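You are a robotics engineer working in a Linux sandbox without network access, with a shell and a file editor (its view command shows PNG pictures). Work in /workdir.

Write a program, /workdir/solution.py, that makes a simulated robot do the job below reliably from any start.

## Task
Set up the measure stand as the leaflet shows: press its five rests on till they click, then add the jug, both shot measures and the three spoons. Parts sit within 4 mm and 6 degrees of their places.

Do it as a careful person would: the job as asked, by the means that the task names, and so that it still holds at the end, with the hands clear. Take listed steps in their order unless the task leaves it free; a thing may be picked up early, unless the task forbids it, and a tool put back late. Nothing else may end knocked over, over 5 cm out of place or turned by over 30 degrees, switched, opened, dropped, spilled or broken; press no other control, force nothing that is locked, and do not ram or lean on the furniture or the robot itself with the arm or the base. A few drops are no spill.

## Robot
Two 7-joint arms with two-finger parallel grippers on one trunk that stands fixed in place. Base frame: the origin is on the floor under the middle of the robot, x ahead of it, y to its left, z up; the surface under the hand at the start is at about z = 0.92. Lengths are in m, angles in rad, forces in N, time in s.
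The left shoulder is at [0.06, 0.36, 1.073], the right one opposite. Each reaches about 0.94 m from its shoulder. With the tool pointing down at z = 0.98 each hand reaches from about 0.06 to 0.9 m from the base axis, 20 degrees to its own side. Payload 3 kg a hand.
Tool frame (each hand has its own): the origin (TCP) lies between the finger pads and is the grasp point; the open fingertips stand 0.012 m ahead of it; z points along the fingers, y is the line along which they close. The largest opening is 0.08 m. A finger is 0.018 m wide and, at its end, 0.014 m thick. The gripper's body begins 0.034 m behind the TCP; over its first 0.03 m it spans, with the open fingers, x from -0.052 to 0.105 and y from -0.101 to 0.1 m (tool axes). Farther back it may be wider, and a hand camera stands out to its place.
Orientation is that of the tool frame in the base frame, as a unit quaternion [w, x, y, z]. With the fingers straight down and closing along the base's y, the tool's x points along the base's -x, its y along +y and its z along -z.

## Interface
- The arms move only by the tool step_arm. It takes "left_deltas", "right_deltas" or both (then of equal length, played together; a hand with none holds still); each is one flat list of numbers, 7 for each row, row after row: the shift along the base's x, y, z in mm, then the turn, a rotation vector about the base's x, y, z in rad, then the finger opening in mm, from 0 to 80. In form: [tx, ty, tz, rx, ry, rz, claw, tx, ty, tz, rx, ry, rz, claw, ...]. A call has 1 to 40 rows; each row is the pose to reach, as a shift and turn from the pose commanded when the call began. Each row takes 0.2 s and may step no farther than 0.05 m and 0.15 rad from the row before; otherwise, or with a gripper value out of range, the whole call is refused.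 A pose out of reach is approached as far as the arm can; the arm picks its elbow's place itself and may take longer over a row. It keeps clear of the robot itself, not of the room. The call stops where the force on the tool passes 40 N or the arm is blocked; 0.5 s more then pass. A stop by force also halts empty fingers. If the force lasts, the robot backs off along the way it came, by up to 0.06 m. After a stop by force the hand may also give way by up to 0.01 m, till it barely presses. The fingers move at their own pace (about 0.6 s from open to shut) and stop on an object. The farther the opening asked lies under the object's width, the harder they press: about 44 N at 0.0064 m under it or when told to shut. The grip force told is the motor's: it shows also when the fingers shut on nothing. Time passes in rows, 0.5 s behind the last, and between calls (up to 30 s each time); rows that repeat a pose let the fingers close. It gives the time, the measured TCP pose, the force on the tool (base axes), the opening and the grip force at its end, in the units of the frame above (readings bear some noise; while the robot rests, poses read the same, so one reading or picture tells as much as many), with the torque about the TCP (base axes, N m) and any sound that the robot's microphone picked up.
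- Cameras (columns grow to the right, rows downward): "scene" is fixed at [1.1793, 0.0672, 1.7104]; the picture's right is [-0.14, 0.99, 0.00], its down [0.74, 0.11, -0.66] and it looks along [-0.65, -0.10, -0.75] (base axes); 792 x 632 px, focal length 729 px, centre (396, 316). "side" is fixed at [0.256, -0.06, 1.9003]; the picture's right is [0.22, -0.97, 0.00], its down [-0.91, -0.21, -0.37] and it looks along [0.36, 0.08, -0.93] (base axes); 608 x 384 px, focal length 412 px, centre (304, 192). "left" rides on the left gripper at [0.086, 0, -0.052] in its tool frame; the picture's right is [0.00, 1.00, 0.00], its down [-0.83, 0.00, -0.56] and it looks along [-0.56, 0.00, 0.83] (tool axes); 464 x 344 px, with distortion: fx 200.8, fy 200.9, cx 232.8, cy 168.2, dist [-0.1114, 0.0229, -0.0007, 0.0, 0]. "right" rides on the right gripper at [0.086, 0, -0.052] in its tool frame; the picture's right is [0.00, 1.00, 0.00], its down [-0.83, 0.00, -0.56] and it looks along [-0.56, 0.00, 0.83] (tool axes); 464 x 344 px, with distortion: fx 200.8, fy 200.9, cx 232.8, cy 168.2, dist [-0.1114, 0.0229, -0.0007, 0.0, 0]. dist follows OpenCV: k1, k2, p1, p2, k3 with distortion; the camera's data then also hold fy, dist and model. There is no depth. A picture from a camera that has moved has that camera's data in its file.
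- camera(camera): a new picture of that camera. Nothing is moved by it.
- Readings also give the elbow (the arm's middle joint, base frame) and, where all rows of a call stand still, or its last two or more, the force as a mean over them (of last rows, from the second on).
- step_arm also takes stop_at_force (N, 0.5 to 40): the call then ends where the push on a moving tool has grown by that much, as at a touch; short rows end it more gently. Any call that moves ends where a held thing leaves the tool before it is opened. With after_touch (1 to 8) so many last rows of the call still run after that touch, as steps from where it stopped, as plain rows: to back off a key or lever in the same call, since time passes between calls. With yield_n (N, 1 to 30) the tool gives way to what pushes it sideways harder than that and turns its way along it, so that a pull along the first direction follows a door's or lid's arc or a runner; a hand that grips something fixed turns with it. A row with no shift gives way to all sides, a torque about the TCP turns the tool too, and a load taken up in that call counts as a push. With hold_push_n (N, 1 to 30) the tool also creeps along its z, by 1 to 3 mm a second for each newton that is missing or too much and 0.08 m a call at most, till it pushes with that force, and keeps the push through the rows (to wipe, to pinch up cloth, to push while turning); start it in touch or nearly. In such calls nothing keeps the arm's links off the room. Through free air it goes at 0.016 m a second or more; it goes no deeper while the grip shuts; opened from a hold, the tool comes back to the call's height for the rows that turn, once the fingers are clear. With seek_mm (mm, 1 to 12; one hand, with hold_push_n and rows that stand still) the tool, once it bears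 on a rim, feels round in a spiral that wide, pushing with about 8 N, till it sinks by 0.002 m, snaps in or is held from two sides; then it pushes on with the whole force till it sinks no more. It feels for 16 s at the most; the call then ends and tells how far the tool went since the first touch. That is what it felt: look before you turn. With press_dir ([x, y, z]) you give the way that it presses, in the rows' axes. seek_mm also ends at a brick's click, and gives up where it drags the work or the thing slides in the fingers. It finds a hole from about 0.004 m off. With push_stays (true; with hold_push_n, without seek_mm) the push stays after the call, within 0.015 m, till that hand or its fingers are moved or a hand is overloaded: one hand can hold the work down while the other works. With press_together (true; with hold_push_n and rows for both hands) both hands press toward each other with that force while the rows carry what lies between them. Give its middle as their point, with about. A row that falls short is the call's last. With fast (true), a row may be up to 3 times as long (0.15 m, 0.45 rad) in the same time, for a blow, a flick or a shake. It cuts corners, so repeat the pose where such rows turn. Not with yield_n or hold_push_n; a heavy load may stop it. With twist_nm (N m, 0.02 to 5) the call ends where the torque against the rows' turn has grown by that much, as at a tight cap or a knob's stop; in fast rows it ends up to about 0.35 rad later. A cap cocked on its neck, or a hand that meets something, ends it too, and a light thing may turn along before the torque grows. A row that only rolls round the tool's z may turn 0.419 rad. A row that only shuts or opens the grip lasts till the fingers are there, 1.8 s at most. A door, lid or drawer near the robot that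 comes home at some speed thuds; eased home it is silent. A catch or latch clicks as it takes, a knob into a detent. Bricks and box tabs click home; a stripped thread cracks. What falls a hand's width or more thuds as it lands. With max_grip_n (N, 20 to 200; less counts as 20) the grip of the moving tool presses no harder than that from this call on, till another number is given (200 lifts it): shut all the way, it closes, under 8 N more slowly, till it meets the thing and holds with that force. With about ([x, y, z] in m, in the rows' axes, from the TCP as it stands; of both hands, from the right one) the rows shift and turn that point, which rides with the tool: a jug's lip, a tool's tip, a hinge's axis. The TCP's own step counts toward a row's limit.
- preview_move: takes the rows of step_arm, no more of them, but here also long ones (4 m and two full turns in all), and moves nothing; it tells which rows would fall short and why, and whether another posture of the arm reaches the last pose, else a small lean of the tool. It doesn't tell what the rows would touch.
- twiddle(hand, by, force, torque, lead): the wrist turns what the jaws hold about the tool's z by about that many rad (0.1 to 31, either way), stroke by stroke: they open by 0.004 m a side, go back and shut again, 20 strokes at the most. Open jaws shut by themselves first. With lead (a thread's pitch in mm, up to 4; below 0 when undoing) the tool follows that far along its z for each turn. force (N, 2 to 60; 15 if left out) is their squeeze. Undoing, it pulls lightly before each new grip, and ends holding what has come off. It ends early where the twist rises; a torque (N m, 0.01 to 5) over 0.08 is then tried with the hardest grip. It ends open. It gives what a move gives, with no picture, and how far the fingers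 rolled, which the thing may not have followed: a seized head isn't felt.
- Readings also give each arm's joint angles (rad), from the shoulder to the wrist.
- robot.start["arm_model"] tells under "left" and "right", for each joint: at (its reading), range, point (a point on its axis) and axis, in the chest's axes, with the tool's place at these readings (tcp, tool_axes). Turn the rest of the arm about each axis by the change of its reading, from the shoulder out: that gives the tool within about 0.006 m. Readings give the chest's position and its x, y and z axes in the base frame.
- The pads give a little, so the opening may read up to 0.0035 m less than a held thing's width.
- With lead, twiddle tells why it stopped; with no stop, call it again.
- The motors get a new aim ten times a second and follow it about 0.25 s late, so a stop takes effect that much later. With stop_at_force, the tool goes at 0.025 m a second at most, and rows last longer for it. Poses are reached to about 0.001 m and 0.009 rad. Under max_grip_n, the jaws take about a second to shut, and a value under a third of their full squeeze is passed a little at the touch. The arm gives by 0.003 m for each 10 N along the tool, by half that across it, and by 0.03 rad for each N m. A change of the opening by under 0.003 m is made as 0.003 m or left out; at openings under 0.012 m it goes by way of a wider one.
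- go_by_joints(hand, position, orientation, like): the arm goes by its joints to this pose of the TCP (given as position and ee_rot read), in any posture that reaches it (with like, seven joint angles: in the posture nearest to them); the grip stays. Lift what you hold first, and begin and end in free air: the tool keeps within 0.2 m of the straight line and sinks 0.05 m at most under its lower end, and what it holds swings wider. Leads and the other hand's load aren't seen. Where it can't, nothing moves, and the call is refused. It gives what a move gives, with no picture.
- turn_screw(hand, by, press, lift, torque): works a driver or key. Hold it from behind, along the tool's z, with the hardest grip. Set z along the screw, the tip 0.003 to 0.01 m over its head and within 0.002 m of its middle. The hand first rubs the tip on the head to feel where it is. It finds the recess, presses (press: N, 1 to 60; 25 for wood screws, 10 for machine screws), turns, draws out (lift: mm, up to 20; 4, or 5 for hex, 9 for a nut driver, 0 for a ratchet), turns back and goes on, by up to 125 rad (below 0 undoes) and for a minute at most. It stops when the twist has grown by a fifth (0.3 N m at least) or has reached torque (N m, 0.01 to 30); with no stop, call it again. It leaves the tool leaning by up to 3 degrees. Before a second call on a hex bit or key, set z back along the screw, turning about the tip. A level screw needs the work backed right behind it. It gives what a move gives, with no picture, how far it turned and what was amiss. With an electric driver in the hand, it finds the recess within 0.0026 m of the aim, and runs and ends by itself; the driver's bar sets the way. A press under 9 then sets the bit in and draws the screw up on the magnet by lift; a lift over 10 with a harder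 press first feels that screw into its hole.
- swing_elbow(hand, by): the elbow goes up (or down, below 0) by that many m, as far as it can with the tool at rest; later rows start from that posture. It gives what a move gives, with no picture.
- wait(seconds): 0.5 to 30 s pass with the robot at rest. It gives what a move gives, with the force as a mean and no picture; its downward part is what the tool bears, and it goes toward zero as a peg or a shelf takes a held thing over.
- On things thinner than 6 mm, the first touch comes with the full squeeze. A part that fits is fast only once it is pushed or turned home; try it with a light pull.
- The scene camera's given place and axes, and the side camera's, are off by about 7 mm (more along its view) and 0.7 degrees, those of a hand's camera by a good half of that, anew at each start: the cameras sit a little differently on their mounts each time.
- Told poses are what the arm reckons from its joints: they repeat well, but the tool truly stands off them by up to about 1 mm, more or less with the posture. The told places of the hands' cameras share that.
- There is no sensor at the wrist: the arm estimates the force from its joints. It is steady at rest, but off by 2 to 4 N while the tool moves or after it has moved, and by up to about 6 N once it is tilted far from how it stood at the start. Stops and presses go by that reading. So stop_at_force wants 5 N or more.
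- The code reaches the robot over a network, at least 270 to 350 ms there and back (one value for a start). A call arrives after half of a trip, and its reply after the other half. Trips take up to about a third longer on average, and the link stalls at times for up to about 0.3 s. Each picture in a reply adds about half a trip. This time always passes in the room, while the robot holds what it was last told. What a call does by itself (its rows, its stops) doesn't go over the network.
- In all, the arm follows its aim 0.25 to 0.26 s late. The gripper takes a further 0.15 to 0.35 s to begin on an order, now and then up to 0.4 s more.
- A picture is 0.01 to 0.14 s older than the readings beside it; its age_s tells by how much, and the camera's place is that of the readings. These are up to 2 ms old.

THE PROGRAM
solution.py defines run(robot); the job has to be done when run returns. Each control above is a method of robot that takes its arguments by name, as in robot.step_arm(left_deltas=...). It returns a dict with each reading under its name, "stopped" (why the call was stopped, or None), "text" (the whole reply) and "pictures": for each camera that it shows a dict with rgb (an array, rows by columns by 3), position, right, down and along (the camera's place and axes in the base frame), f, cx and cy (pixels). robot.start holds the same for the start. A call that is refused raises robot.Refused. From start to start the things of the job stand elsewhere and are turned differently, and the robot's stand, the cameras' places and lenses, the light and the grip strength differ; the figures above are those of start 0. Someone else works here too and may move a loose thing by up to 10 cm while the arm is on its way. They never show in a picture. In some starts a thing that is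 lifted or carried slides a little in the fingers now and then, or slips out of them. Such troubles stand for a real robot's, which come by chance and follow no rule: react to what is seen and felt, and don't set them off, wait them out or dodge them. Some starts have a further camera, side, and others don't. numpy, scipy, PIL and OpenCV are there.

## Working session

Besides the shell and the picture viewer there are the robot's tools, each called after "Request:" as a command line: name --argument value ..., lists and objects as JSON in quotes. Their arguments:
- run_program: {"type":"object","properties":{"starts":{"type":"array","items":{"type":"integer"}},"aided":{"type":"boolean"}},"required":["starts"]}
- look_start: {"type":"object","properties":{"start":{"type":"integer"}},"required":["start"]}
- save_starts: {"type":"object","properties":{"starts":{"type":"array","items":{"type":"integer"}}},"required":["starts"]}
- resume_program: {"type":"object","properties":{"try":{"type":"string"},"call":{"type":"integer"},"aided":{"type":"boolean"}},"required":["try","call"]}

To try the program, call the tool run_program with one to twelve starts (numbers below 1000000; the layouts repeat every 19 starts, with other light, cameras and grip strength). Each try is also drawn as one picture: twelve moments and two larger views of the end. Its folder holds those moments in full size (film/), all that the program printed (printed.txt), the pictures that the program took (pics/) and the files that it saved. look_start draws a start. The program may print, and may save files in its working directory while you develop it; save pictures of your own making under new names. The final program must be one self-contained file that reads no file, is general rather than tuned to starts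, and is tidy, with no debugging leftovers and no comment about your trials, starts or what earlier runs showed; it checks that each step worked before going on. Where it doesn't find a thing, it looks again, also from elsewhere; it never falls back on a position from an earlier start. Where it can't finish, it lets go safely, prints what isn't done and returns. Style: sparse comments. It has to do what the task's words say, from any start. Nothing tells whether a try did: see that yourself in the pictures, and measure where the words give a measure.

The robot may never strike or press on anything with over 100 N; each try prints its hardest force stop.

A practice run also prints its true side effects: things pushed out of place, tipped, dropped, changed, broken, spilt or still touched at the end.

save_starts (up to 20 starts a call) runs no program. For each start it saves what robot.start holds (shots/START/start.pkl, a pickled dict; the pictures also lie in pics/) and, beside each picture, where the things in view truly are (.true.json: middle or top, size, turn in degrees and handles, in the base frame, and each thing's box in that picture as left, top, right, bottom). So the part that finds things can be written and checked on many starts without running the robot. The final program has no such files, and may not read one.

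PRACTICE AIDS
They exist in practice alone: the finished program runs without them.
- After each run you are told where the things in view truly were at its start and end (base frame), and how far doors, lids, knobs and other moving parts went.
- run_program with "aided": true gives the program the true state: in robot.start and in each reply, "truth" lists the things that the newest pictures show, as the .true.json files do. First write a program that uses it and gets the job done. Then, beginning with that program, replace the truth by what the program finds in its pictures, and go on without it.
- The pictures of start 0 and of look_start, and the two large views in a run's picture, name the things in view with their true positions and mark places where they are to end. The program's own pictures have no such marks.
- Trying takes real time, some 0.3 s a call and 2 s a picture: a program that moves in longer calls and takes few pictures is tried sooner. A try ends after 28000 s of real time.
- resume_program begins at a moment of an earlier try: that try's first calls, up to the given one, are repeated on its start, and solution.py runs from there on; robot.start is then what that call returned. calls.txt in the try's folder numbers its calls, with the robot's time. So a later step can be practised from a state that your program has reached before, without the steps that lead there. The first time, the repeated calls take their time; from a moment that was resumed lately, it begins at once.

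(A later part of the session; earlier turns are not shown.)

Request:
run_program --starts '[60,61,62,63,64,65,66,67,68,69,70,71]' --aided true

```text
start 60: the program ran to its end; ended at 1524 s after 808 calls; force stops 0; side effects: none; picture: runs/016_start60/film.png
truly, at the start (base frame, m): walnut measure stand middle [0.686, -0.148, 0.931], turned -90.0 degrees; measuring jug middle [0.555, 0.292, 0.974], turned 26.0 degrees; double shot measure middle [0.523, -0.061, 0.958], turned -87.0 degrees; single shot measure middle [0.809, 0.136, 0.933], turned -145.0 degrees; measuring tablespoon middle [0.7, 0.115, 0.925], turned -63.0 degrees; measuring teaspoon middle [0.549, 0.063, 0.923], turned -50.0 degrees; bar spoon middle [0.585, -0.204, 0.932], turned -95.0 degrees; brass fork rest middle [0.508, -0.153, 0.947], turned -92.0 degrees; brass fork rest middle [0.506, -0.198, 0.947], turned -92.0 degrees; large spoon cup middle [0.505, -0.253, 0.937], turned -92.0 degrees; small spoon cup middle [0.502, -0.313, 0.939], turned -92.0 degrees; notched handle rest middle [0.532, -0.41, 0.934], turned -2.0 degrees; narrow parts board middle [0.503, -0.288, 0.926], turned -92.0 degrees; vodka bottle cap middle [0.912, 0.125, 1.196], turned -82.0 degrees; ice tongs middle [0.558, -0.565, 0.931], turned -87.0 degrees; apple liqueur bottle cap middle [0.906, 0.245, 1.161], turned -94.0 degrees
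truly, at the end (base frame, m): walnut measure stand middle [0.685, -0.147, 0.931], turned -90.0 degrees; measuring jug middle [0.701, 0.138, 0.954], turned -41.0 degrees; double shot measure middle [0.726, -0.122, 0.972], turned -166.0 degrees; single shot measure middle [0.677, -0.158, 0.947], turned -173.0 degrees; measuring tablespoon middle [0.722, -0.246, 0.954], turned -90.0 degrees; measuring teaspoon middle [0.676, -0.245, 0.957], turned -89.0 degrees; bar spoon middle [0.633, -0.149, 0.963], turned -90.0 degrees; brass fork rest middle [0.633, -0.057, 0.953], turned -90.0 degrees; brass fork rest middle [0.634, -0.207, 0.953], turned -89.0 degrees; large spoon cup middle [0.723, -0.281, 0.943], turned -152.0 degrees; small spoon cup middle [0.676, -0.282, 0.945], turned -149.0 degrees; notched handle rest middle [0.699, -0.222, 0.951], turned -90.0 degrees; ice tongs middle [0.558, -0.565, 0.931], turned -87.0 degrees; lemon half middle [0.585, 0.627, 0.932], turned 50.0 degrees; lemon half middle [0.615, 0.576, 0.932], turned -90.0 degrees; side plate middle [0.615, 0.61, 0.93], turned -90.0 degrees
truly, parts that move: syrup pump slides from 0 (shut) to 20 (open) mm: -0 at the start, -0 to -0 on the way, -0 at the end
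The jug: it slipped out of the fingers
Stopped: the jug is not to be found
Not done: jug

start 61: the program ran to its end; ended at 1008 s after 608 calls; force stops 0; side effects: none; picture: runs/016_start61/film.png
truly, at the start (base frame, m): walnut measure stand middle [0.736, -0.048, 0.931], turned -90.0 degrees; measuring jug middle [0.683, 0.385, 0.974], turned -139.0 degrees; double shot measure middle [0.576, 0.057, 0.958], turned -83.0 degrees; single shot measure middle [0.796, 0.209, 0.933], turned 126.0 degrees; measuring tablespoon middle [0.662, 0.218, 0.925], turned -90.0 degrees; measuring teaspoon middle [0.56, 0.147, 0.923], turned -117.0 degrees; bar spoon middle [0.636, -0.059, 0.932], turned -89.0 degrees; brass fork rest middle [0.566, -0.059, 0.936], turned 163.0 degrees; brass fork rest middle [0.524, -0.245, 0.928], turned 179.0 degrees; large spoon cup middle [0.549, -0.114, 0.937], turned 144.0 degrees; small spoon cup middle [0.562, -0.2, 0.939], turned -90.0 degrees; notched handle rest middle [0.567, -0.292, 0.935], turned -72.0 degrees; narrow parts board middle [0.562, -0.175, 0.926], turned -90.0 degrees; vodka bottle cap middle [0.962, 0.225, 1.196], turned -82.0 degrees; ice tongs middle [0.608, -0.465, 0.931], turned -87.0 degrees; cocktail strainer middle [0.744, -0.339, 0.927], turned -82.0 degrees
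truly, at the end (base frame, m): walnut measure stand middle [0.737, -0.047, 0.931], turned -90.0 degrees; measuring jug middle [0.754, 0.082, 0.988], turned -94.0 degrees; double shot measure middle [0.777, -0.022, 0.972], turned -164.0 degrees; single shot measure middle [0.729, -0.059, 0.947], turned 137.0 degrees; measuring tablespoon middle [0.775, -0.146, 0.954], turned -90.0 degrees; measuring teaspoon middle [0.729, -0.146, 0.957], turned -90.0 degrees; bar spoon middle [0.686, -0.049, 0.963], turned -90.0 degrees; brass fork rest middle [0.685, -0.107, 0.953], turned 90.0 degrees; brass fork rest middle [0.685, 0.043, 0.953], turned 90.0 degrees; large spoon cup middle [0.774, -0.182, 0.943], turned 94.0 degrees; small spoon cup middle [0.727, -0.182, 0.945], turned -139.0 degrees; notched handle rest middle [0.751, -0.122, 0.951], turned -90.0 degrees; ice tongs middle [0.608, -0.465, 0.931], turned -87.0 degrees; mixing glass middle [0.685, -0.68, 0.985], turned -90.0 degrees; lemon half middle [0.665, 0.675, 0.932], turned -90.0 degrees
truly, parts that move: syrup pump slides from 0 (shut) to 20 (open) mm: -0 at the start, -0 to -0 on the way, -0 at the end
The stand is set up.

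start 62: the program ran to its end; ended at 1076 s after 621 calls; force stops 0; side effects: none; picture: runs/016_start62/film.png
truly, at the start (base frame, m): walnut measure stand middle [0.636, 0.002, 0.931], turned -90.0 degrees; measuring jug middle [0.548, 0.472, 0.974], turned 176.0 degrees; double shot measure middle [0.456, 0.124, 0.958], turned -116.0 degrees; single shot measure middle [0.77, 0.313, 0.933], turned 115.0 degrees; measuring tablespoon middle [0.636, 0.261, 0.925], turned -101.0 degrees; measuring teaspoon middle [0.481, 0.26, 0.923], turned -92.0 degrees; bar spoon middle [0.543, -0.028, 0.932], turned -89.0 degrees; brass fork rest middle [0.462, 0.01, 0.947], turned -90.0 degrees; brass fork rest middle [0.498, -0.194, 0.928], turned -2.0 degrees; large spoon cup middle [0.441, -0.076, 0.937], turned -73.0 degrees; small spoon cup middle [0.462, -0.15, 0.939], turned -90.0 degrees; notched handle rest middle [0.425, -0.262, 0.932], turned -174.0 degrees; cocktail strainer middle [0.644, -0.288, 0.927], turned -82.0 degrees; narrow parts board middle [0.462, -0.125, 0.926], turned -90.0 degrees; shaker lid middle [0.835, -0.315, 1.07], turned -90.0 degrees; vodka bottle cap middle [0.862, 0.275, 1.196], turned -82.0 degrees
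truly, at the end (base frame, m): walnut measure stand middle [0.635, 0.002, 0.931], turned -90.0 degrees; measuring jug middle [0.65, 0.13, 0.988], turned -86.0 degrees; double shot measure middle [0.677, 0.027, 0.972], turned -43.0 degrees; single shot measure middle [0.628, -0.009, 0.947], turned 118.0 degrees; measuring tablespoon middle [0.673, -0.097, 0.954], turned -91.0 degrees; measuring teaspoon middle [0.626, -0.098, 0.957], turned -91.0 degrees; bar spoon middle [0.583, 0.0, 0.963], turned -90.0 degrees; brass fork rest middle [0.584, 0.092, 0.953], turned -90.0 degrees; brass fork rest middle [0.583, -0.058, 0.953], turned 90.0 degrees; large spoon cup middle [0.672, -0.133, 0.943], turned 163.0 degrees; small spoon cup middle [0.625, -0.133, 0.945], turned -163.0 degrees; notched handle rest middle [0.648, -0.073, 0.951], turned -90.0 degrees; mixing glass middle [0.585, -0.63, 0.985], turned -90.0 degrees; ice tongs middle [0.508, -0.415, 0.931], turned -87.0 degrees; lemon half middle [0.565, 0.726, 0.932], turned -90.0 degrees; lemon half middle [0.535, 0.777, 0.932], turned 50.0 degrees
The large cup: it slipped out of the fingers
The stand is set up.

start 63: the program ran to its end; ended at 879 s after 524 calls; force stops 0; side effects: none; picture: runs/016_start63/film.png
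truly, at the start (base frame, m): walnut measure stand middle [0.736, 0.052, 0.931], turned -90.0 degrees; measuring jug middle [0.589, 0.472, 0.974], turned 145.0 degrees; double shot measure middle [0.574, 0.13, 0.958], turned -102.0 degrees; single shot measure middle [0.741, 0.47, 0.933], turned 14.0 degrees; measuring tablespoon middle [0.76, 0.282, 0.925], turned -70.0 degrees; measuring teaspoon middle [0.607, 0.32, 0.923], turned -77.0 degrees; bar spoon middle [0.64, 0.039, 0.932], turned -95.0 degrees; brass fork rest middle [0.558, 0.067, 0.947], turned -90.0 degrees; brass fork rest middle [0.532, 0.015, 0.936], turned 141.0 degrees; large spoon cup middle [0.558, -0.033, 0.937], turned -90.0 degrees; small spoon cup middle [0.559, -0.093, 0.939], turned -90.0 degrees; notched handle rest middle [0.559, -0.173, 0.945], turned 0.0 degrees; cocktail strainer middle [0.744, -0.239, 0.927], turned -82.0 degrees; narrow parts board middle [0.559, -0.068, 0.926], turned -90.0 degrees; ice tongs middle [0.608, -0.365, 0.931], turned -87.0 degrees; shaker lid middle [0.935, -0.265, 1.07], turned -90.0 degrees
truly, at the end (base frame, m): walnut measure stand middle [0.737, 0.052, 0.931], turned -90.0 degrees; measuring jug middle [0.752, 0.181, 0.988], turned -92.0 degrees; double shot measure middle [0.777, 0.078, 0.972], turned -44.0 degrees; single shot measure middle [0.729, 0.039, 0.947], turned 15.0 degrees; measuring tablespoon middle [0.775, -0.049, 0.954], turned -89.0 degrees; measuring teaspoon middle [0.728, -0.049, 0.957], turned -90.0 degrees; bar spoon middle [0.685, 0.05, 0.963], turned -90.0 degrees; brass fork rest middle [0.685, 0.141, 0.953], turned -90.0 degrees; brass fork rest middle [0.685, -0.009, 0.953], turned 91.0 degrees; large spoon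 cup middle [0.774, -0.083, 0.943], turned -148.0 degrees; small spoon cup middle [0.727, -0.083, 0.945], turned -162.0 degrees; notched handle rest middle [0.75, -0.023, 0.951], turned -89.0 degrees; mixing glass middle [0.685, -0.58, 0.985], turned -90.0 degrees; ice tongs middle [0.608, -0.365, 0.931], turned -87.0 degrees
truly, parts that move: syrup pump slides from 0 (shut) to 20 (open) mm: -0 at the start, -0 to -0 on the way, -0 at the end
The stand is set up.

start 64: the program ran to its end; ended at 1296 s after 765 calls; force stops 1, the hardest at 40 N; side effects: none; picture: runs/016_start64/film.png
truly, at the start (base frame, m): walnut measure stand middle [0.636, -0.148, 0.931], turned -90.0 degrees; measuring jug middle [0.567, 0.234, 0.974], turned -148.0 degrees; double shot measure middle [0.46, -0.044, 0.958], turned -85.0 degrees; single shot measure middle [0.761, 0.167, 0.933], turned -20.0 degrees; measuring tablespoon middle [0.582, 0.076, 0.925], turned -86.0 degrees; measuring teaspoon middle [0.476, 0.054, 0.923], turned -88.0 degrees; bar spoon middle [0.535, -0.157, 0.932], turned -93.0 degrees; brass fork rest middle [0.486, -0.105, 0.928], turned 54.0 degrees; brass fork rest middle [0.462, -0.183, 0.947], turned -93.0 degrees; large spoon cup middle [0.46, -0.237, 0.937], turned -93.0 degrees; small spoon cup middle [0.457, -0.297, 0.939], turned -93.0 degrees; notched handle rest middle [0.473, -0.382, 0.935], turned -33.0 degrees; vodka bottle cap middle [0.862, 0.125, 1.196], turned -82.0 degrees; apple liqueur bottle cap middle [0.856, 0.245, 1.161], turned -94.0 degrees; narrow parts board middle [0.458, -0.272, 0.926], turned -93.0 degrees; vodka bottle middle [0.862, 0.125, 1.061], turned -82.0 degrees
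truly, at the end (base frame, m): walnut measure stand middle [0.636, -0.147, 0.931], turned -90.0 degrees; measuring jug middle [0.653, -0.019, 0.988], turned -87.0 degrees; double shot measure middle [0.676, -0.121, 0.972], turned -169.0 degrees; single shot measure middle [0.628, -0.158, 0.947], turned -80.0 degrees; measuring tablespoon middle [0.673, -0.247, 0.954], turned -90.0 degrees; measuring teaspoon middle [0.626, -0.246, 0.957], turned -91.0 degrees; bar spoon middle [0.584, -0.148, 0.963], turned -90.0 degrees; brass fork rest middle [0.584, -0.206, 0.953], turned 90.0 degrees; brass fork rest middle [0.584, -0.056, 0.953], turned -90.0 degrees; large spoon cup middle [0.672, -0.282, 0.943], turned -140.0 degrees; small spoon cup middle [0.625, -0.281, 0.945], turned -141.0 degrees; notched handle rest middle [0.649, -0.222, 0.951], turned 90.0 degrees; ice tongs middle [0.508, -0.565, 0.931], turned -87.0 degrees; side plate middle [0.565, 0.61, 0.93], turned -90.0 degrees; mixing glass middle [0.585, -0.78, 0.985], turned -90.0 degrees; narrow parts board middle [0.458, -0.272, 0.926], turned -93.0 degrees
truly, parts that move: syrup pump slides from 0 (shut) to 20 (open) mm: -0 at the start, -0 to -0 on the way, -0 at the end
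The fork rest: the fingers missed it
The fork rest: the fingers missed it
The fork rest: the fingers missed it
The fork rest: the fingers missed it
The handle rest: the fingers met something on the way down
The handle rest: the right arm cannot go that way
The handle rest: the right arm cannot go that way
The stand is set up.

start 65: the program ran to its end; ended at 1601 s after 879 calls; force stops 0; side effects: none; picture: runs/016_start65/film.png
truly, at the start (base frame, m): walnut measure stand middle [0.736, 0.052, 0.931], turned -90.0 degrees; measuring jug middle [0.761, 0.441, 0.974], turned -47.0 degrees; double shot measure middle [0.569, 0.133, 0.958], turned -95.0 degrees; single shot measure middle [0.565, 0.417, 0.933], turned 15.0 degrees; measuring tablespoon middle [0.683, 0.276, 0.925], turned -86.0 degrees; measuring teaspoon middle [0.608, 0.328, 0.923], turned -92.0 degrees; bar spoon middle [0.639, 0.032, 0.932], turned -93.0 degrees; brass fork rest middle [0.52, -0.229, 0.928], turned 154.0 degrees; brass fork rest middle [0.562, 0.015, 0.947], turned -90.0 degrees; large spoon cup middle [0.562, -0.04, 0.937], turned -90.0 degrees; small spoon cup middle [0.562, -0.1, 0.939], turned -90.0 degrees; notched handle rest middle [0.591, -0.173, 0.934], turned 0.0 degrees; narrow parts board middle [0.562, -0.075, 0.926], turned -90.0 degrees; ice tongs middle [0.608, -0.365, 0.931], turned -87.0 degrees; cocktail strainer middle [0.744, -0.239, 0.927], turned -82.0 degrees
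truly, at the end (base frame, m): walnut measure stand middle [0.737, 0.053, 0.931], turned -90.0 degrees; measuring jug middle [0.687, 0.276, 0.959], turned -29.0 degrees; double shot measure middle [0.776, 0.078, 0.972], turned -29.0 degrees; single shot measure middle [0.729, 0.04, 0.947], turned 15.0 degrees; measuring tablespoon middle [0.775, -0.047, 0.954], turned -90.0 degrees; measuring teaspoon middle [0.728, -0.047, 0.957], turned -89.0 degrees; bar spoon middle [0.685, 0.044, 0.962], turned -89.0 degrees; brass fork rest middle [0.685, -0.008, 0.953], turned 90.0 degrees; brass fork rest middle [0.685, 0.142, 0.953], turned -90.0 degrees; large spoon cup middle [0.774, -0.082, 0.943], turned -151.0 degrees; small spoon cup middle [0.727, -0.082, 0.945], turned -154.0 degrees; notched handle rest middle [0.751, -0.022, 0.951], turned -90.0 degrees; mixing glass middle [0.685, -0.58, 0.985], turned -90.0 degrees; ice tongs middle [0.608, -0.365, 0.931], turned -87.0 degrees
truly, parts that move: syrup pump slides from 0 (shut) to 20 (open) mm: -0 at the start, -0 to -0 on the way, -0 at the end
The handle rest: it slipped out of the fingers
Stopped: the jug is not to be found
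Not done: jug

start 66: the program ran to its end; ended at 2101 s after 1115 calls; force stops 0; side effects: none; picture: runs/016_start66/film.png
truly, at the start (base frame, m): walnut measure stand middle [0.636, -0.148, 0.931], turned -90.0 degrees; measuring jug middle [0.714, 0.278, 0.974], turned 64.0 degrees; double shot measure middle [0.474, -0.058, 0.958], turned -104.0 degrees; single shot measure middle [0.475, 0.224, 0.933], turned 90.0 degrees; measuring tablespoon middle [0.615, 0.103, 0.925], turned -63.0 degrees; measuring teaspoon middle [0.515, 0.098, 0.923], turned -75.0 degrees; bar spoon middle [0.528, -0.136, 0.932], turned -89.0 degrees; brass fork rest middle [0.434, -0.113, 0.936], turned -159.0 degrees; brass fork rest middle [0.452, -0.164, 0.947], turned -90.0 degrees; large spoon cup middle [0.452, -0.219, 0.937], turned -90.0 degrees; small spoon cup middle [0.452, -0.279, 0.939], turned -90.0 degrees; notched handle rest middle [0.453, -0.359, 0.945], turned 0.0 degrees; vodka bottle cap middle [0.862, 0.125, 1.196], turned -82.0 degrees; narrow parts board middle [0.452, -0.254, 0.926], turned -90.0 degrees; cocktail strainer middle [0.644, -0.439, 0.927], turned -82.0 degrees; shaker lid middle [0.835, -0.465, 1.07], turned -90.0 degrees
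truly, at the end (base frame, m): walnut measure stand middle [0.637, -0.148, 0.931], turned -90.0 degrees; measuring jug middle [0.624, -0.046, 0.978], turned -22.0 degrees; double shot measure middle [0.687, -0.177, 0.954], turned -137.0 degrees; single shot measure middle [0.628, -0.161, 0.947], turned 33.0 degrees; measuring tablespoon middle [0.675, -0.248, 0.954], turned -86.0 degrees; measuring teaspoon middle [0.629, -0.247, 0.957], turned -90.0 degrees; bar spoon middle [0.585, -0.156, 0.963], turned -90.0 degrees; brass fork rest middle [0.585, -0.059, 0.953], turned -90.0 degrees; brass fork rest middle [0.586, -0.209, 0.953], turned -90.0 degrees; large spoon cup middle [0.675, -0.283, 0.943], turned -162.0 degrees; small spoon cup middle [0.628, -0.283, 0.945], turned -151.0 degrees; notched handle rest middle [0.651, -0.223, 0.951], turned -90.0 degrees; syrup pump middle [0.833, 0.495, 1.121], slid to -0.0 (shut 0.0, open 0.02); apple juice bottle cap middle [0.862, 0.355, 1.106], turned -76.0 degrees; apple juice bottle middle [0.862, 0.355, 1.016], turned -76.0 degrees; syrup bottle middle [0.85, 0.495, 1.005], turned -90.0 degrees
truly, parts that move: syrup pump slides from 0 (shut) to 20 (open) mm: -0 at the start, -0 to -0 on the way, -0 at the end
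The jug: there is no room to take hold of it
_from(arm, tour[1:])
             ~~~~~~~~~~~~~~~^^^^^^^^^^^^^^^
  File "solution.py", line 1470, in views_from
    self.travel(arm, space.above(pose), space)
    ~~~~~~~~~~~^^^^^^^^^^^^^^^^^^^^^^^^^^^^^^^
  File "solution.py", line 1445, in travel
    stopped = arm.move(*way[1:], way[-1], goal)["stopped"]
              ~~~~~~~~^^^^^^^^^^^^^^^^^^^^^^^^^
  File "solution.py", line 693, in move
    return self.send(self.path(waypoints, speed), **options)
           ~~~~~~~~~^^^^^^^^^^^^^^^^^^^^^^^^^^^^^^^^^^^^^^^^
  File "solution.py", line 684, in send
    reply = self.rig.call("step_arm", **rows, **options)
  File "solution.py", line 1989, in g
    if after: after(self,r,c,*a,**k)
              ~~~~~^^^^^^^^^^^^^^^^^
  File "solution.py", line 1996, in _call
    if r['time']>_CAP: raise RuntimeError('time cap')
                       ^^^^^^^^^^^^^^^^^^^^^^^^^^^^^^
RuntimeError: time cap

start 67: the program ran to its end; ended at 2100 s after 1101 calls; force stops 0; side effects: none; picture: runs/016_start67/film.png
truly, at the start (base frame, m): walnut measure stand middle [0.636, -0.098, 0.931], turned -90.0 degrees; measuring jug middle [0.611, 0.405, 0.974], turned -141.0 degrees; double shot measure middle [0.464, -0.018, 0.958], turned -105.0 degrees; single shot measure middle [0.735, 0.159, 0.933], turned 86.0 degrees; measuring tablespoon middle [0.642, 0.184, 0.925], turned -57.0 degrees; measuring teaspoon middle [0.502, 0.143, 0.923], turned -80.0 degrees; bar spoon middle [0.534, -0.157, 0.932], turned -92.0 degrees; brass fork rest middle [0.476, -0.081, 0.936], turned -136.0 degrees; brass fork rest middle [0.462, -0.135, 0.947], turned -90.0 degrees; large spoon cup middle [0.462, -0.19, 0.937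], turned -90.0 degrees; small spoon cup middle [0.462, -0.273, 0.939], turned -76.0 degrees; notched handle rest middle [0.489, -0.367, 0.935], turned 0.0 degrees; vodka bottle cap middle [0.862, 0.175, 1.196], turned -82.0 degrees; apple liqueur bottle cap middle [0.856, 0.295, 1.161], turned -94.0 degrees; narrow parts board middle [0.462, -0.225, 0.926], turned -90.0 degrees; cocktail strainer middle [0.644, -0.388, 0.927], turned -82.0 degrees
truly, at the end (base frame, m): walnut measure stand middle [0.636, -0.1, 0.931], turned -89.0 degrees; measuring jug middle [0.611, 0.405, 0.974], turned -141.0 degrees; double shot measure middle [0.464, -0.018, 0.958], turned -105.0 degrees; single shot measure middle [0.735, 0.159, 0.933], turned 86.0 degrees; measuring tablespoon middle [0.675, -0.199, 0.954], turned -89.0 degrees; measuring teaspoon middle [0.628, -0.199, 0.957], turned -89.0 degrees; bar spoon middle [0.432, 0.198, 0.932], turned -89.0 degrees; brass fork rest middle [0.583, -0.01, 0.953], turned 90.0 degrees; brass fork rest middle [0.585, -0.16, 0.953], turned -89.0 degrees; large spoon cup middle [0.675, -0.234, 0.943], turned -165.0 degrees; small spoon cup middle [0.628, -0.235, 0.945], turned -124.0 degrees; notched handle rest middle [0.651, -0.174, 0.951], turned -89.0 degrees; ice tongs middle [0.508, -0.515, 0.931], turned -87.0 degrees; mixing glass middle [0.585, -0.73, 0.985], turned -90.0 degrees; narrow parts board middle [0.462, -0.225, 0.926], turned -90.0 degrees; cocktail strainer middle [0.644, -0.388, 0.927], turned -82.0 degrees
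truly, parts that move: syrup pump slides from 0 (shut) to 20 (open) mm: -0 at the start, -0 to -0 on the way, -0 at the end
The bar spoon: the fingers met something on the way down
an)
    ~~~~~~~~~~~~~^^^^^^
  File "solution.py", line 1987, in g
    try: r=f(self,*a,**k)
           ~^^^^^^^^^^^^^
  File "solution.py", line 1757, in transfer
    self.approach(plan)
    ~~~~~~~~~~~~~^^^^^^
  File "solution.py", line 1987, in g
    try: r=f(self,*a,**k)
           ~^^^^^^^^^^^^^
  File "solution.py", line 1735, in approach
    arm.settle(shift(Z * 0.008) @ grasp)
    ~~~~~~~~~~^^^^^^^^^^^^^^^^^^^^^^^^^^
  File "solution.py", line 726, in settle
    self.send([target])
    ~~~~~~~~~^^^^^^^^^^
  File "solution.py", line 684, in send
    reply = self.rig.call("step_arm", **rows, **options)
  File "solution.py", line 1989, in g
    if after: after(self,r,c,*a,**k)
              ~~~~~^^^^^^^^^^^^^^^^^
  File "solution.py", line 1996, in _call
    if r['time']>_CAP: raise RuntimeError('time cap')
                       ^^^^^^^^^^^^^^^^^^^^^^^^^^^^^^
RuntimeError: time cap

start 68: the program ran to its end; ended at 1931 s after 1109 calls; force stops 1, the hardest at 40 N; side effects: none; picture: runs/016_start68/film.png
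truly, at the start (base frame, m): walnut measure stand middle [0.736, -0.098, 0.931], turned -90.0 degrees; measuring jug middle [0.76, 0.426, 0.974], turned -18.0 degrees; double shot measure middle [0.566, 0.004, 0.958], turned -101.0 degrees; single shot measure middle [0.835, 0.251, 0.933], turned 31.0 degrees; measuring tablespoon middle [0.759, 0.129, 0.925], turned -74.0 degrees; measuring teaspoon middle [0.676, 0.176, 0.923], turned -95.0 degrees; bar spoon middle [0.635, -0.095, 0.932], turned -95.0 degrees; brass fork rest middle [0.53, -0.302, 0.928], turned 135.0 degrees; brass fork rest middle [0.529, -0.126, 0.928], turned -170.0 degrees; large spoon cup middle [0.566, -0.192, 0.937], turned -90.0 degrees; small spoon cup middle [0.566, -0.252, 0.939], turned -90.0 degrees; notched handle rest middle [0.567, -0.332, 0.945], turned 0.0 degrees; narrow parts board middle [0.566, -0.227, 0.926], turned -90.0 degrees; ice tongs middle [0.608, -0.515, 0.931], turned -87.0 degrees; vodka bottle cap middle [0.962, 0.175, 1.196], turned -82.0 degrees; apple liqueur bottle cap middle [0.956, 0.295, 1.161], turned -94.0 degrees
truly, at the end (base frame, m): walnut measure stand middle [0.738, -0.1, 0.931], turned -89.0 degrees; measuring jug middle [0.76, 0.426, 0.974], turned -18.0 degrees; double shot measure middle [0.566, 0.004, 0.958], turned -101.0 degrees; single shot measure middle [0.835, 0.251, 0.933], turned 31.0 degrees; measuring tablespoon middle [0.399, -0.042, 0.93], turned 157.0 degrees; measuring teaspoon middle [0.696, 0.176, 0.923], turned -101.0 degrees; bar spoon middle [0.635, -0.095, 0.932], turned -95.0 degrees; brass fork rest middle [0.685, -0.011, 0.953], turned -89.0 degrees; brass fork rest middle [0.687, -0.161, 0.953], turned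 91.0 degrees; large spoon cup middle [0.777, -0.235, 0.943], turned -139.0 degrees; small spoon cup middle [0.73, -0.235, 0.945], turned -138.0 degrees; notched handle rest middle [0.753, -0.175, 0.952], turned -89.0 degrees; ice tongs middle [0.608, -0.515, 0.931], turned -87.0 degrees; lemon half middle [0.665, 0.625, 0.932], turned -90.0 degrees; side plate middle [0.665, 0.66, 0.93], turned -90.0 degrees
truly, parts that move: syrup pump slides from 0 (shut) to 20 (open) mm: -0 at the start, -0 to -0 on the way, -0 at the end
The tablespoon: the fingers missed it
The tablespoon: it slipped out of the fingers
The tablespoon: there is no room to take hold of it
The tablespoon: the fingers missed it
The tablespoon: there is no room to take hold of it
The tablespoon: the fingers missed it
The tablespoon: there is no room to take hold of it
The tablespoon: the fingers missed it
The tablespoon: the fingers missed it
The tablespoon: the fingers missed it
The tablespoon: it slid in the fingers
The tablespoon: it is not where it was
The tablespoon: the fingers missed it
The tablespoon: it is not where it was
The tablespoon: it is not where it was
The tablespoon: it is not where it was
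The tablespoon: the fingers missed it
The tablespoon: the fingers met something on the way down
The tablespoon: it is not where it was
Stopped: the tablespoon is not to be found
Not done: tablespoon, teaspoon, bar spoon, single measure, double measure, jug

start 69: the program ran to its end; ended at 901 s after 538 calls; force stops 0; side effects: none; picture: runs/016_start69/film.png
truly, at the start (base frame, m): walnut measure stand middle [0.686, -0.048, 0.931], turned -90.0 degrees; measuring jug middle [0.668, 0.35, 0.974], turned 113.0 degrees; double shot measure middle [0.516, 0.024, 0.958], turned -93.0 degrees; single shot measure middle [0.712, 0.208, 0.933], turned -167.0 degrees; measuring tablespoon middle [0.647, 0.178, 0.925], turned -87.0 degrees; measuring teaspoon middle [0.516, 0.162, 0.923], turned -47.0 degrees; bar spoon middle [0.584, -0.076, 0.932], turned -89.0 degrees; brass fork rest middle [0.509, -0.041, 0.947], turned -92.0 degrees; brass fork rest middle [0.535, -0.311, 0.928], turned -11.0 degrees; large spoon cup middle [0.505, -0.141, 0.937], turned -92.0 degrees; small spoon cup middle [0.503, -0.201, 0.939], turned -92.0 degrees; notched handle rest middle [0.501, -0.281, 0.945], turned -2.0 degrees; ice tongs middle [0.558, -0.465, 0.931], turned -87.0 degrees; cocktail strainer middle [0.694, -0.338, 0.927], turned -82.0 degrees; narrow parts board middle [0.504, -0.176, 0.926], turned -92.0 degrees; shaker lid middle [0.885, -0.365, 1.07], turned -90.0 degrees
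truly, at the end (base frame, m): walnut measure stand middle [0.688, -0.05, 0.931], turned -90.0 degrees; measuring jug middle [0.701, 0.077, 0.988], turned -88.0 degrees; double shot measure middle [0.728, -0.024, 0.972], turned 178.0 degrees; single shot measure middle [0.681, -0.062, 0.947], turned -156.0 degrees; measuring tablespoon middle [0.726, -0.148, 0.954], turned -89.0 degrees; measuring teaspoon middle [0.679, -0.149, 0.957], turned -90.0 degrees; bar spoon middle [0.636, -0.052, 0.963], turned -90.0 degrees; brass fork rest middle [0.636, -0.11, 0.953], turned -89.0 degrees; brass fork rest middle [0.635, 0.04, 0.953], turned -89.0 degrees; large spoon cup middle [0.726, -0.184, 0.943], turned -154.0 degrees; small spoon cup middle [0.679, -0.185, 0.945], turned -152.0 degrees; notched handle rest middle [0.702, -0.124, 0.951], turned -90.0 degrees; ice tongs middle [0.558, -0.465, 0.931], turned -87.0 degrees; mixing glass middle [0.635, -0.68, 0.985], turned -90.0 degrees; lemon half middle [0.615, 0.676, 0.932], turned -90.0 degrees; side plate middle [0.615, 0.71, 0.93], turned -90.0 degrees
truly, parts that move: syrup pump slides from 0 (shut) to 20 (open) mm: -0 at the start, -0 to -0 on the way, -0 at the end
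The jug: it slipped out of the fingers
The stand is set up.

start 70: the program ran to its end; ended at 2102 s after 1191 calls; force stops 0; side effects: none; picture: runs/016_start70/film.png
truly, at the start (base frame, m): walnut measure stand middle [0.686, -0.048, 0.931], turned -90.0 degrees; measuring jug middle [0.537, 0.364, 0.974], turned -33.0 degrees; double shot measure middle [0.511, 0.058, 0.958], turned -72.0 degrees; single shot measure middle [0.742, 0.274, 0.933], turned 56.0 degrees; measuring tablespoon middle [0.623, 0.179, 0.925], turned -81.0 degrees; measuring teaspoon middle [0.5, 0.187, 0.923], turned -73.0 degrees; bar spoon middle [0.596, -0.062, 0.932], turned -92.0 degrees; brass fork rest middle [0.52, -0.003, 0.928], turned -32.0 degrees; brass fork rest middle [0.524, -0.091, 0.936], turned 46.0 degrees; large spoon cup middle [0.506, -0.144, 0.937], turned -91.0 degrees; small spoon cup middle [0.506, -0.204, 0.939], turned -91.0 degrees; notched handle rest middle [0.505, -0.284, 0.945], turned -1.0 degrees; narrow parts board middle [0.506, -0.179, 0.926], turned -91.0 degrees; vodka bottle cap middle [0.912, 0.225, 1.196], turned -82.0 degrees; apple liqueur bottle cap middle [0.906, 0.345, 1.161], turned -94.0 degrees; vodka bottle middle [0.912, 0.225, 1.061], turned -82.0 degrees
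truly, at the end (base frame, m): walnut measure stand middle [0.687, -0.05, 0.931], turned -90.0 degrees; measuring jug middle [0.651, 0.164, 0.957], turned -96.0 degrees; double shot measure middle [0.727, -0.024, 0.972], turned -115.0 degrees; single shot measure middle [0.678, -0.062, 0.947], turned 74.0 degrees; measuring tablespoon middle [0.724, -0.148, 0.954], turned -89.0 degrees; measuring teaspoon middle [0.678, -0.15, 0.957], turned -90.0 degrees; bar spoon middle [0.657, -0.041, 0.967], turned -75.0 degrees; brass fork rest middle [0.635, 0.04, 0.953], turned 90.0 degrees; brass fork rest middle [0.635, -0.11, 0.953], turned -90.0 degrees; large spoon cup middle [0.725, -0.184, 0.943], turned -155.0 degrees; small spoon cup middle [0.678, -0.185, 0.945], turned -144.0 degrees; notched handle rest middle [0.701, -0.125, 0.951], turned -90.0 degrees; measure stand leaflet middle [0.862, -0.05, 1.053], turned -90.0 degrees; vodka bottle middle [0.912, 0.225, 1.061], turned -82.0 degrees; vodka bottle cap middle [0.912, 0.225, 1.196], turned -82.0 degrees; narrow parts board middle [0.506, -0.179, 0.926], turned -91.0 degrees
The fork rest: it slipped out of the fingers
The fork rest: the fingers missed it
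The fork rest: it slipped out of the fingers
The handle rest: it slipped out of the fingers
The bar spoon: it is not where it was
The double measure: it slipped out of the fingers
The jug: it slid in the fingers
_from(arm, tour[1:])
             ~~~~~~~~~~~~~~~^^^^^^^^^^^^^^^
  File "solution.py", line 1470, in views_from
    self.travel(arm, space.above(pose), space)
    ~~~~~~~~~~~^^^^^^^^^^^^^^^^^^^^^^^^^^^^^^^
  File "solution.py", line 1445, in travel
    stopped = arm.move(*way[1:], way[-1], goal)["stopped"]
              ~~~~~~~~^^^^^^^^^^^^^^^^^^^^^^^^^
  File "solution.py", line 693, in move
    return self.send(self.path(waypoints, speed), **options)
           ~~~~~~~~~^^^^^^^^^^^^^^^^^^^^^^^^^^^^^^^^^^^^^^^^
  File "solution.py", line 684, in send
    reply = self.rig.call("step_arm", **rows, **options)
  File "solution.py", line 1989, in g
    if after: after(self,r,c,*a,**k)
              ~~~~~^^^^^^^^^^^^^^^^^
  File "solution.py", line 1996, in _call
    if r['time']>_CAP: raise RuntimeError('time cap')
                       ^^^^^^^^^^^^^^^^^^^^^^^^^^^^^^
RuntimeError: time cap

start 71: the program ran to its end; ended at 1064 s after 646 calls; force stops 1, the hardest at 40 N; side effects: none; picture: runs/016_start71/film.png
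truly, at the start (base frame, m): walnut measure stand middle [0.636, 0.052, 0.931], turned -90.0 degrees; measuring jug middle [0.525, 0.552, 0.974], turned 35.0 degrees; double shot measure middle [0.468, 0.149, 0.958], turned -77.0 degrees; single shot measure middle [0.772, 0.313, 0.933], turned -88.0 degrees; measuring tablespoon middle [0.663, 0.333, 0.925], turned -50.0 degrees; measuring teaspoon middle [0.521, 0.319, 0.923], turned -114.0 degrees; bar spoon middle [0.54, 0.039, 0.932], turned -95.0 degrees; brass fork rest middle [0.51, 0.097, 0.928], turned -151.0 degrees; brass fork rest middle [0.403, 0.139, 0.928], turned 0.0 degrees; large spoon cup middle [0.496, -0.141, 0.935], turned -19.0 degrees; small spoon cup middle [0.43, -0.145, 0.936], turned 99.0 degrees; notched handle rest middle [0.459, -0.245, 0.931], turned -88.0 degrees; shaker lid middle [0.835, -0.265, 1.07], turned -90.0 degrees; cocktail strainer middle [0.644, -0.239, 0.927], turned -82.0 degrees; cocktail shaker middle [0.835, -0.265, 0.988], turned -90.0 degrees; ice tongs middle [0.508, -0.365, 0.931], turned -87.0 degrees
truly, at the end (base frame, m): walnut measure stand middle [0.636, 0.05, 0.931], turned -90.0 degrees; measuring jug middle [0.652, 0.178, 0.988], turned -92.0 degrees; double shot measure middle [0.675, 0.076, 0.972], turned -3.0 degrees; single shot measure middle [0.628, 0.038, 0.947], turned -103.0 degrees; measuring tablespoon middle [0.673, -0.05, 0.954], turned -90.0 degrees; measuring teaspoon middle [0.626, -0.049, 0.957], turned -90.0 degrees; bar spoon middle [0.584, 0.047, 0.963], turned -90.0 degrees; brass fork rest middle [0.584, -0.01, 0.953], turned 89.0 degrees; brass fork rest middle [0.584, 0.14, 0.953], turned -90.0 degrees; large spoon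 cup middle [0.672, -0.085, 0.943], turned -30.0 degrees; small spoon cup middle [0.625, -0.085, 0.945], turned 83.0 degrees; notched handle rest middle [0.649, -0.025, 0.951], turned -90.0 degrees; mixing glass middle [0.585, -0.58, 0.985], turned -90.0 degrees; ice tongs middle [0.508, -0.365, 0.931], turned -87.0 degrees; lemon half middle [0.565, 0.775, 0.932], turned -90.0 degrees; lemon half middle [0.535, 0.827, 0.932], turned 50.0 degrees
truly, parts that move: syrup pump slides from 0 (shut) to 20 (open) mm: -0 at the start, -0 to -0 on the way, -0 at the end
The stand is set up.
```

```bash
cd /workdir; wc -l src/*.py; ls runs | tail -30
```

```text
  119 src/a_geom.py
  142 src/b_shapes.py
  212 src/c_vision.py
  120 src/d_find.py
  162 src/e_arm.py
  102 src/f_space.py
  358 src/g_parts.py
  191 src/h_plan.py
  266 src/i_bench.py
  279 src/j_job.py
 1951 total
013_start43
013_start44
013_start45
013_start46
013_start47
014_start38
015_start48
015_start49
015_start50
015_start51
015_start52
015_start53
015_start54
015_start55
015_start56
015_start57
015_start58
015_start59
016_start60
016_start61
016_start62
016_start63
016_start64
016_start65
016_start66
016_start67
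016_start68
016_start69
016_start70
016_start71
```

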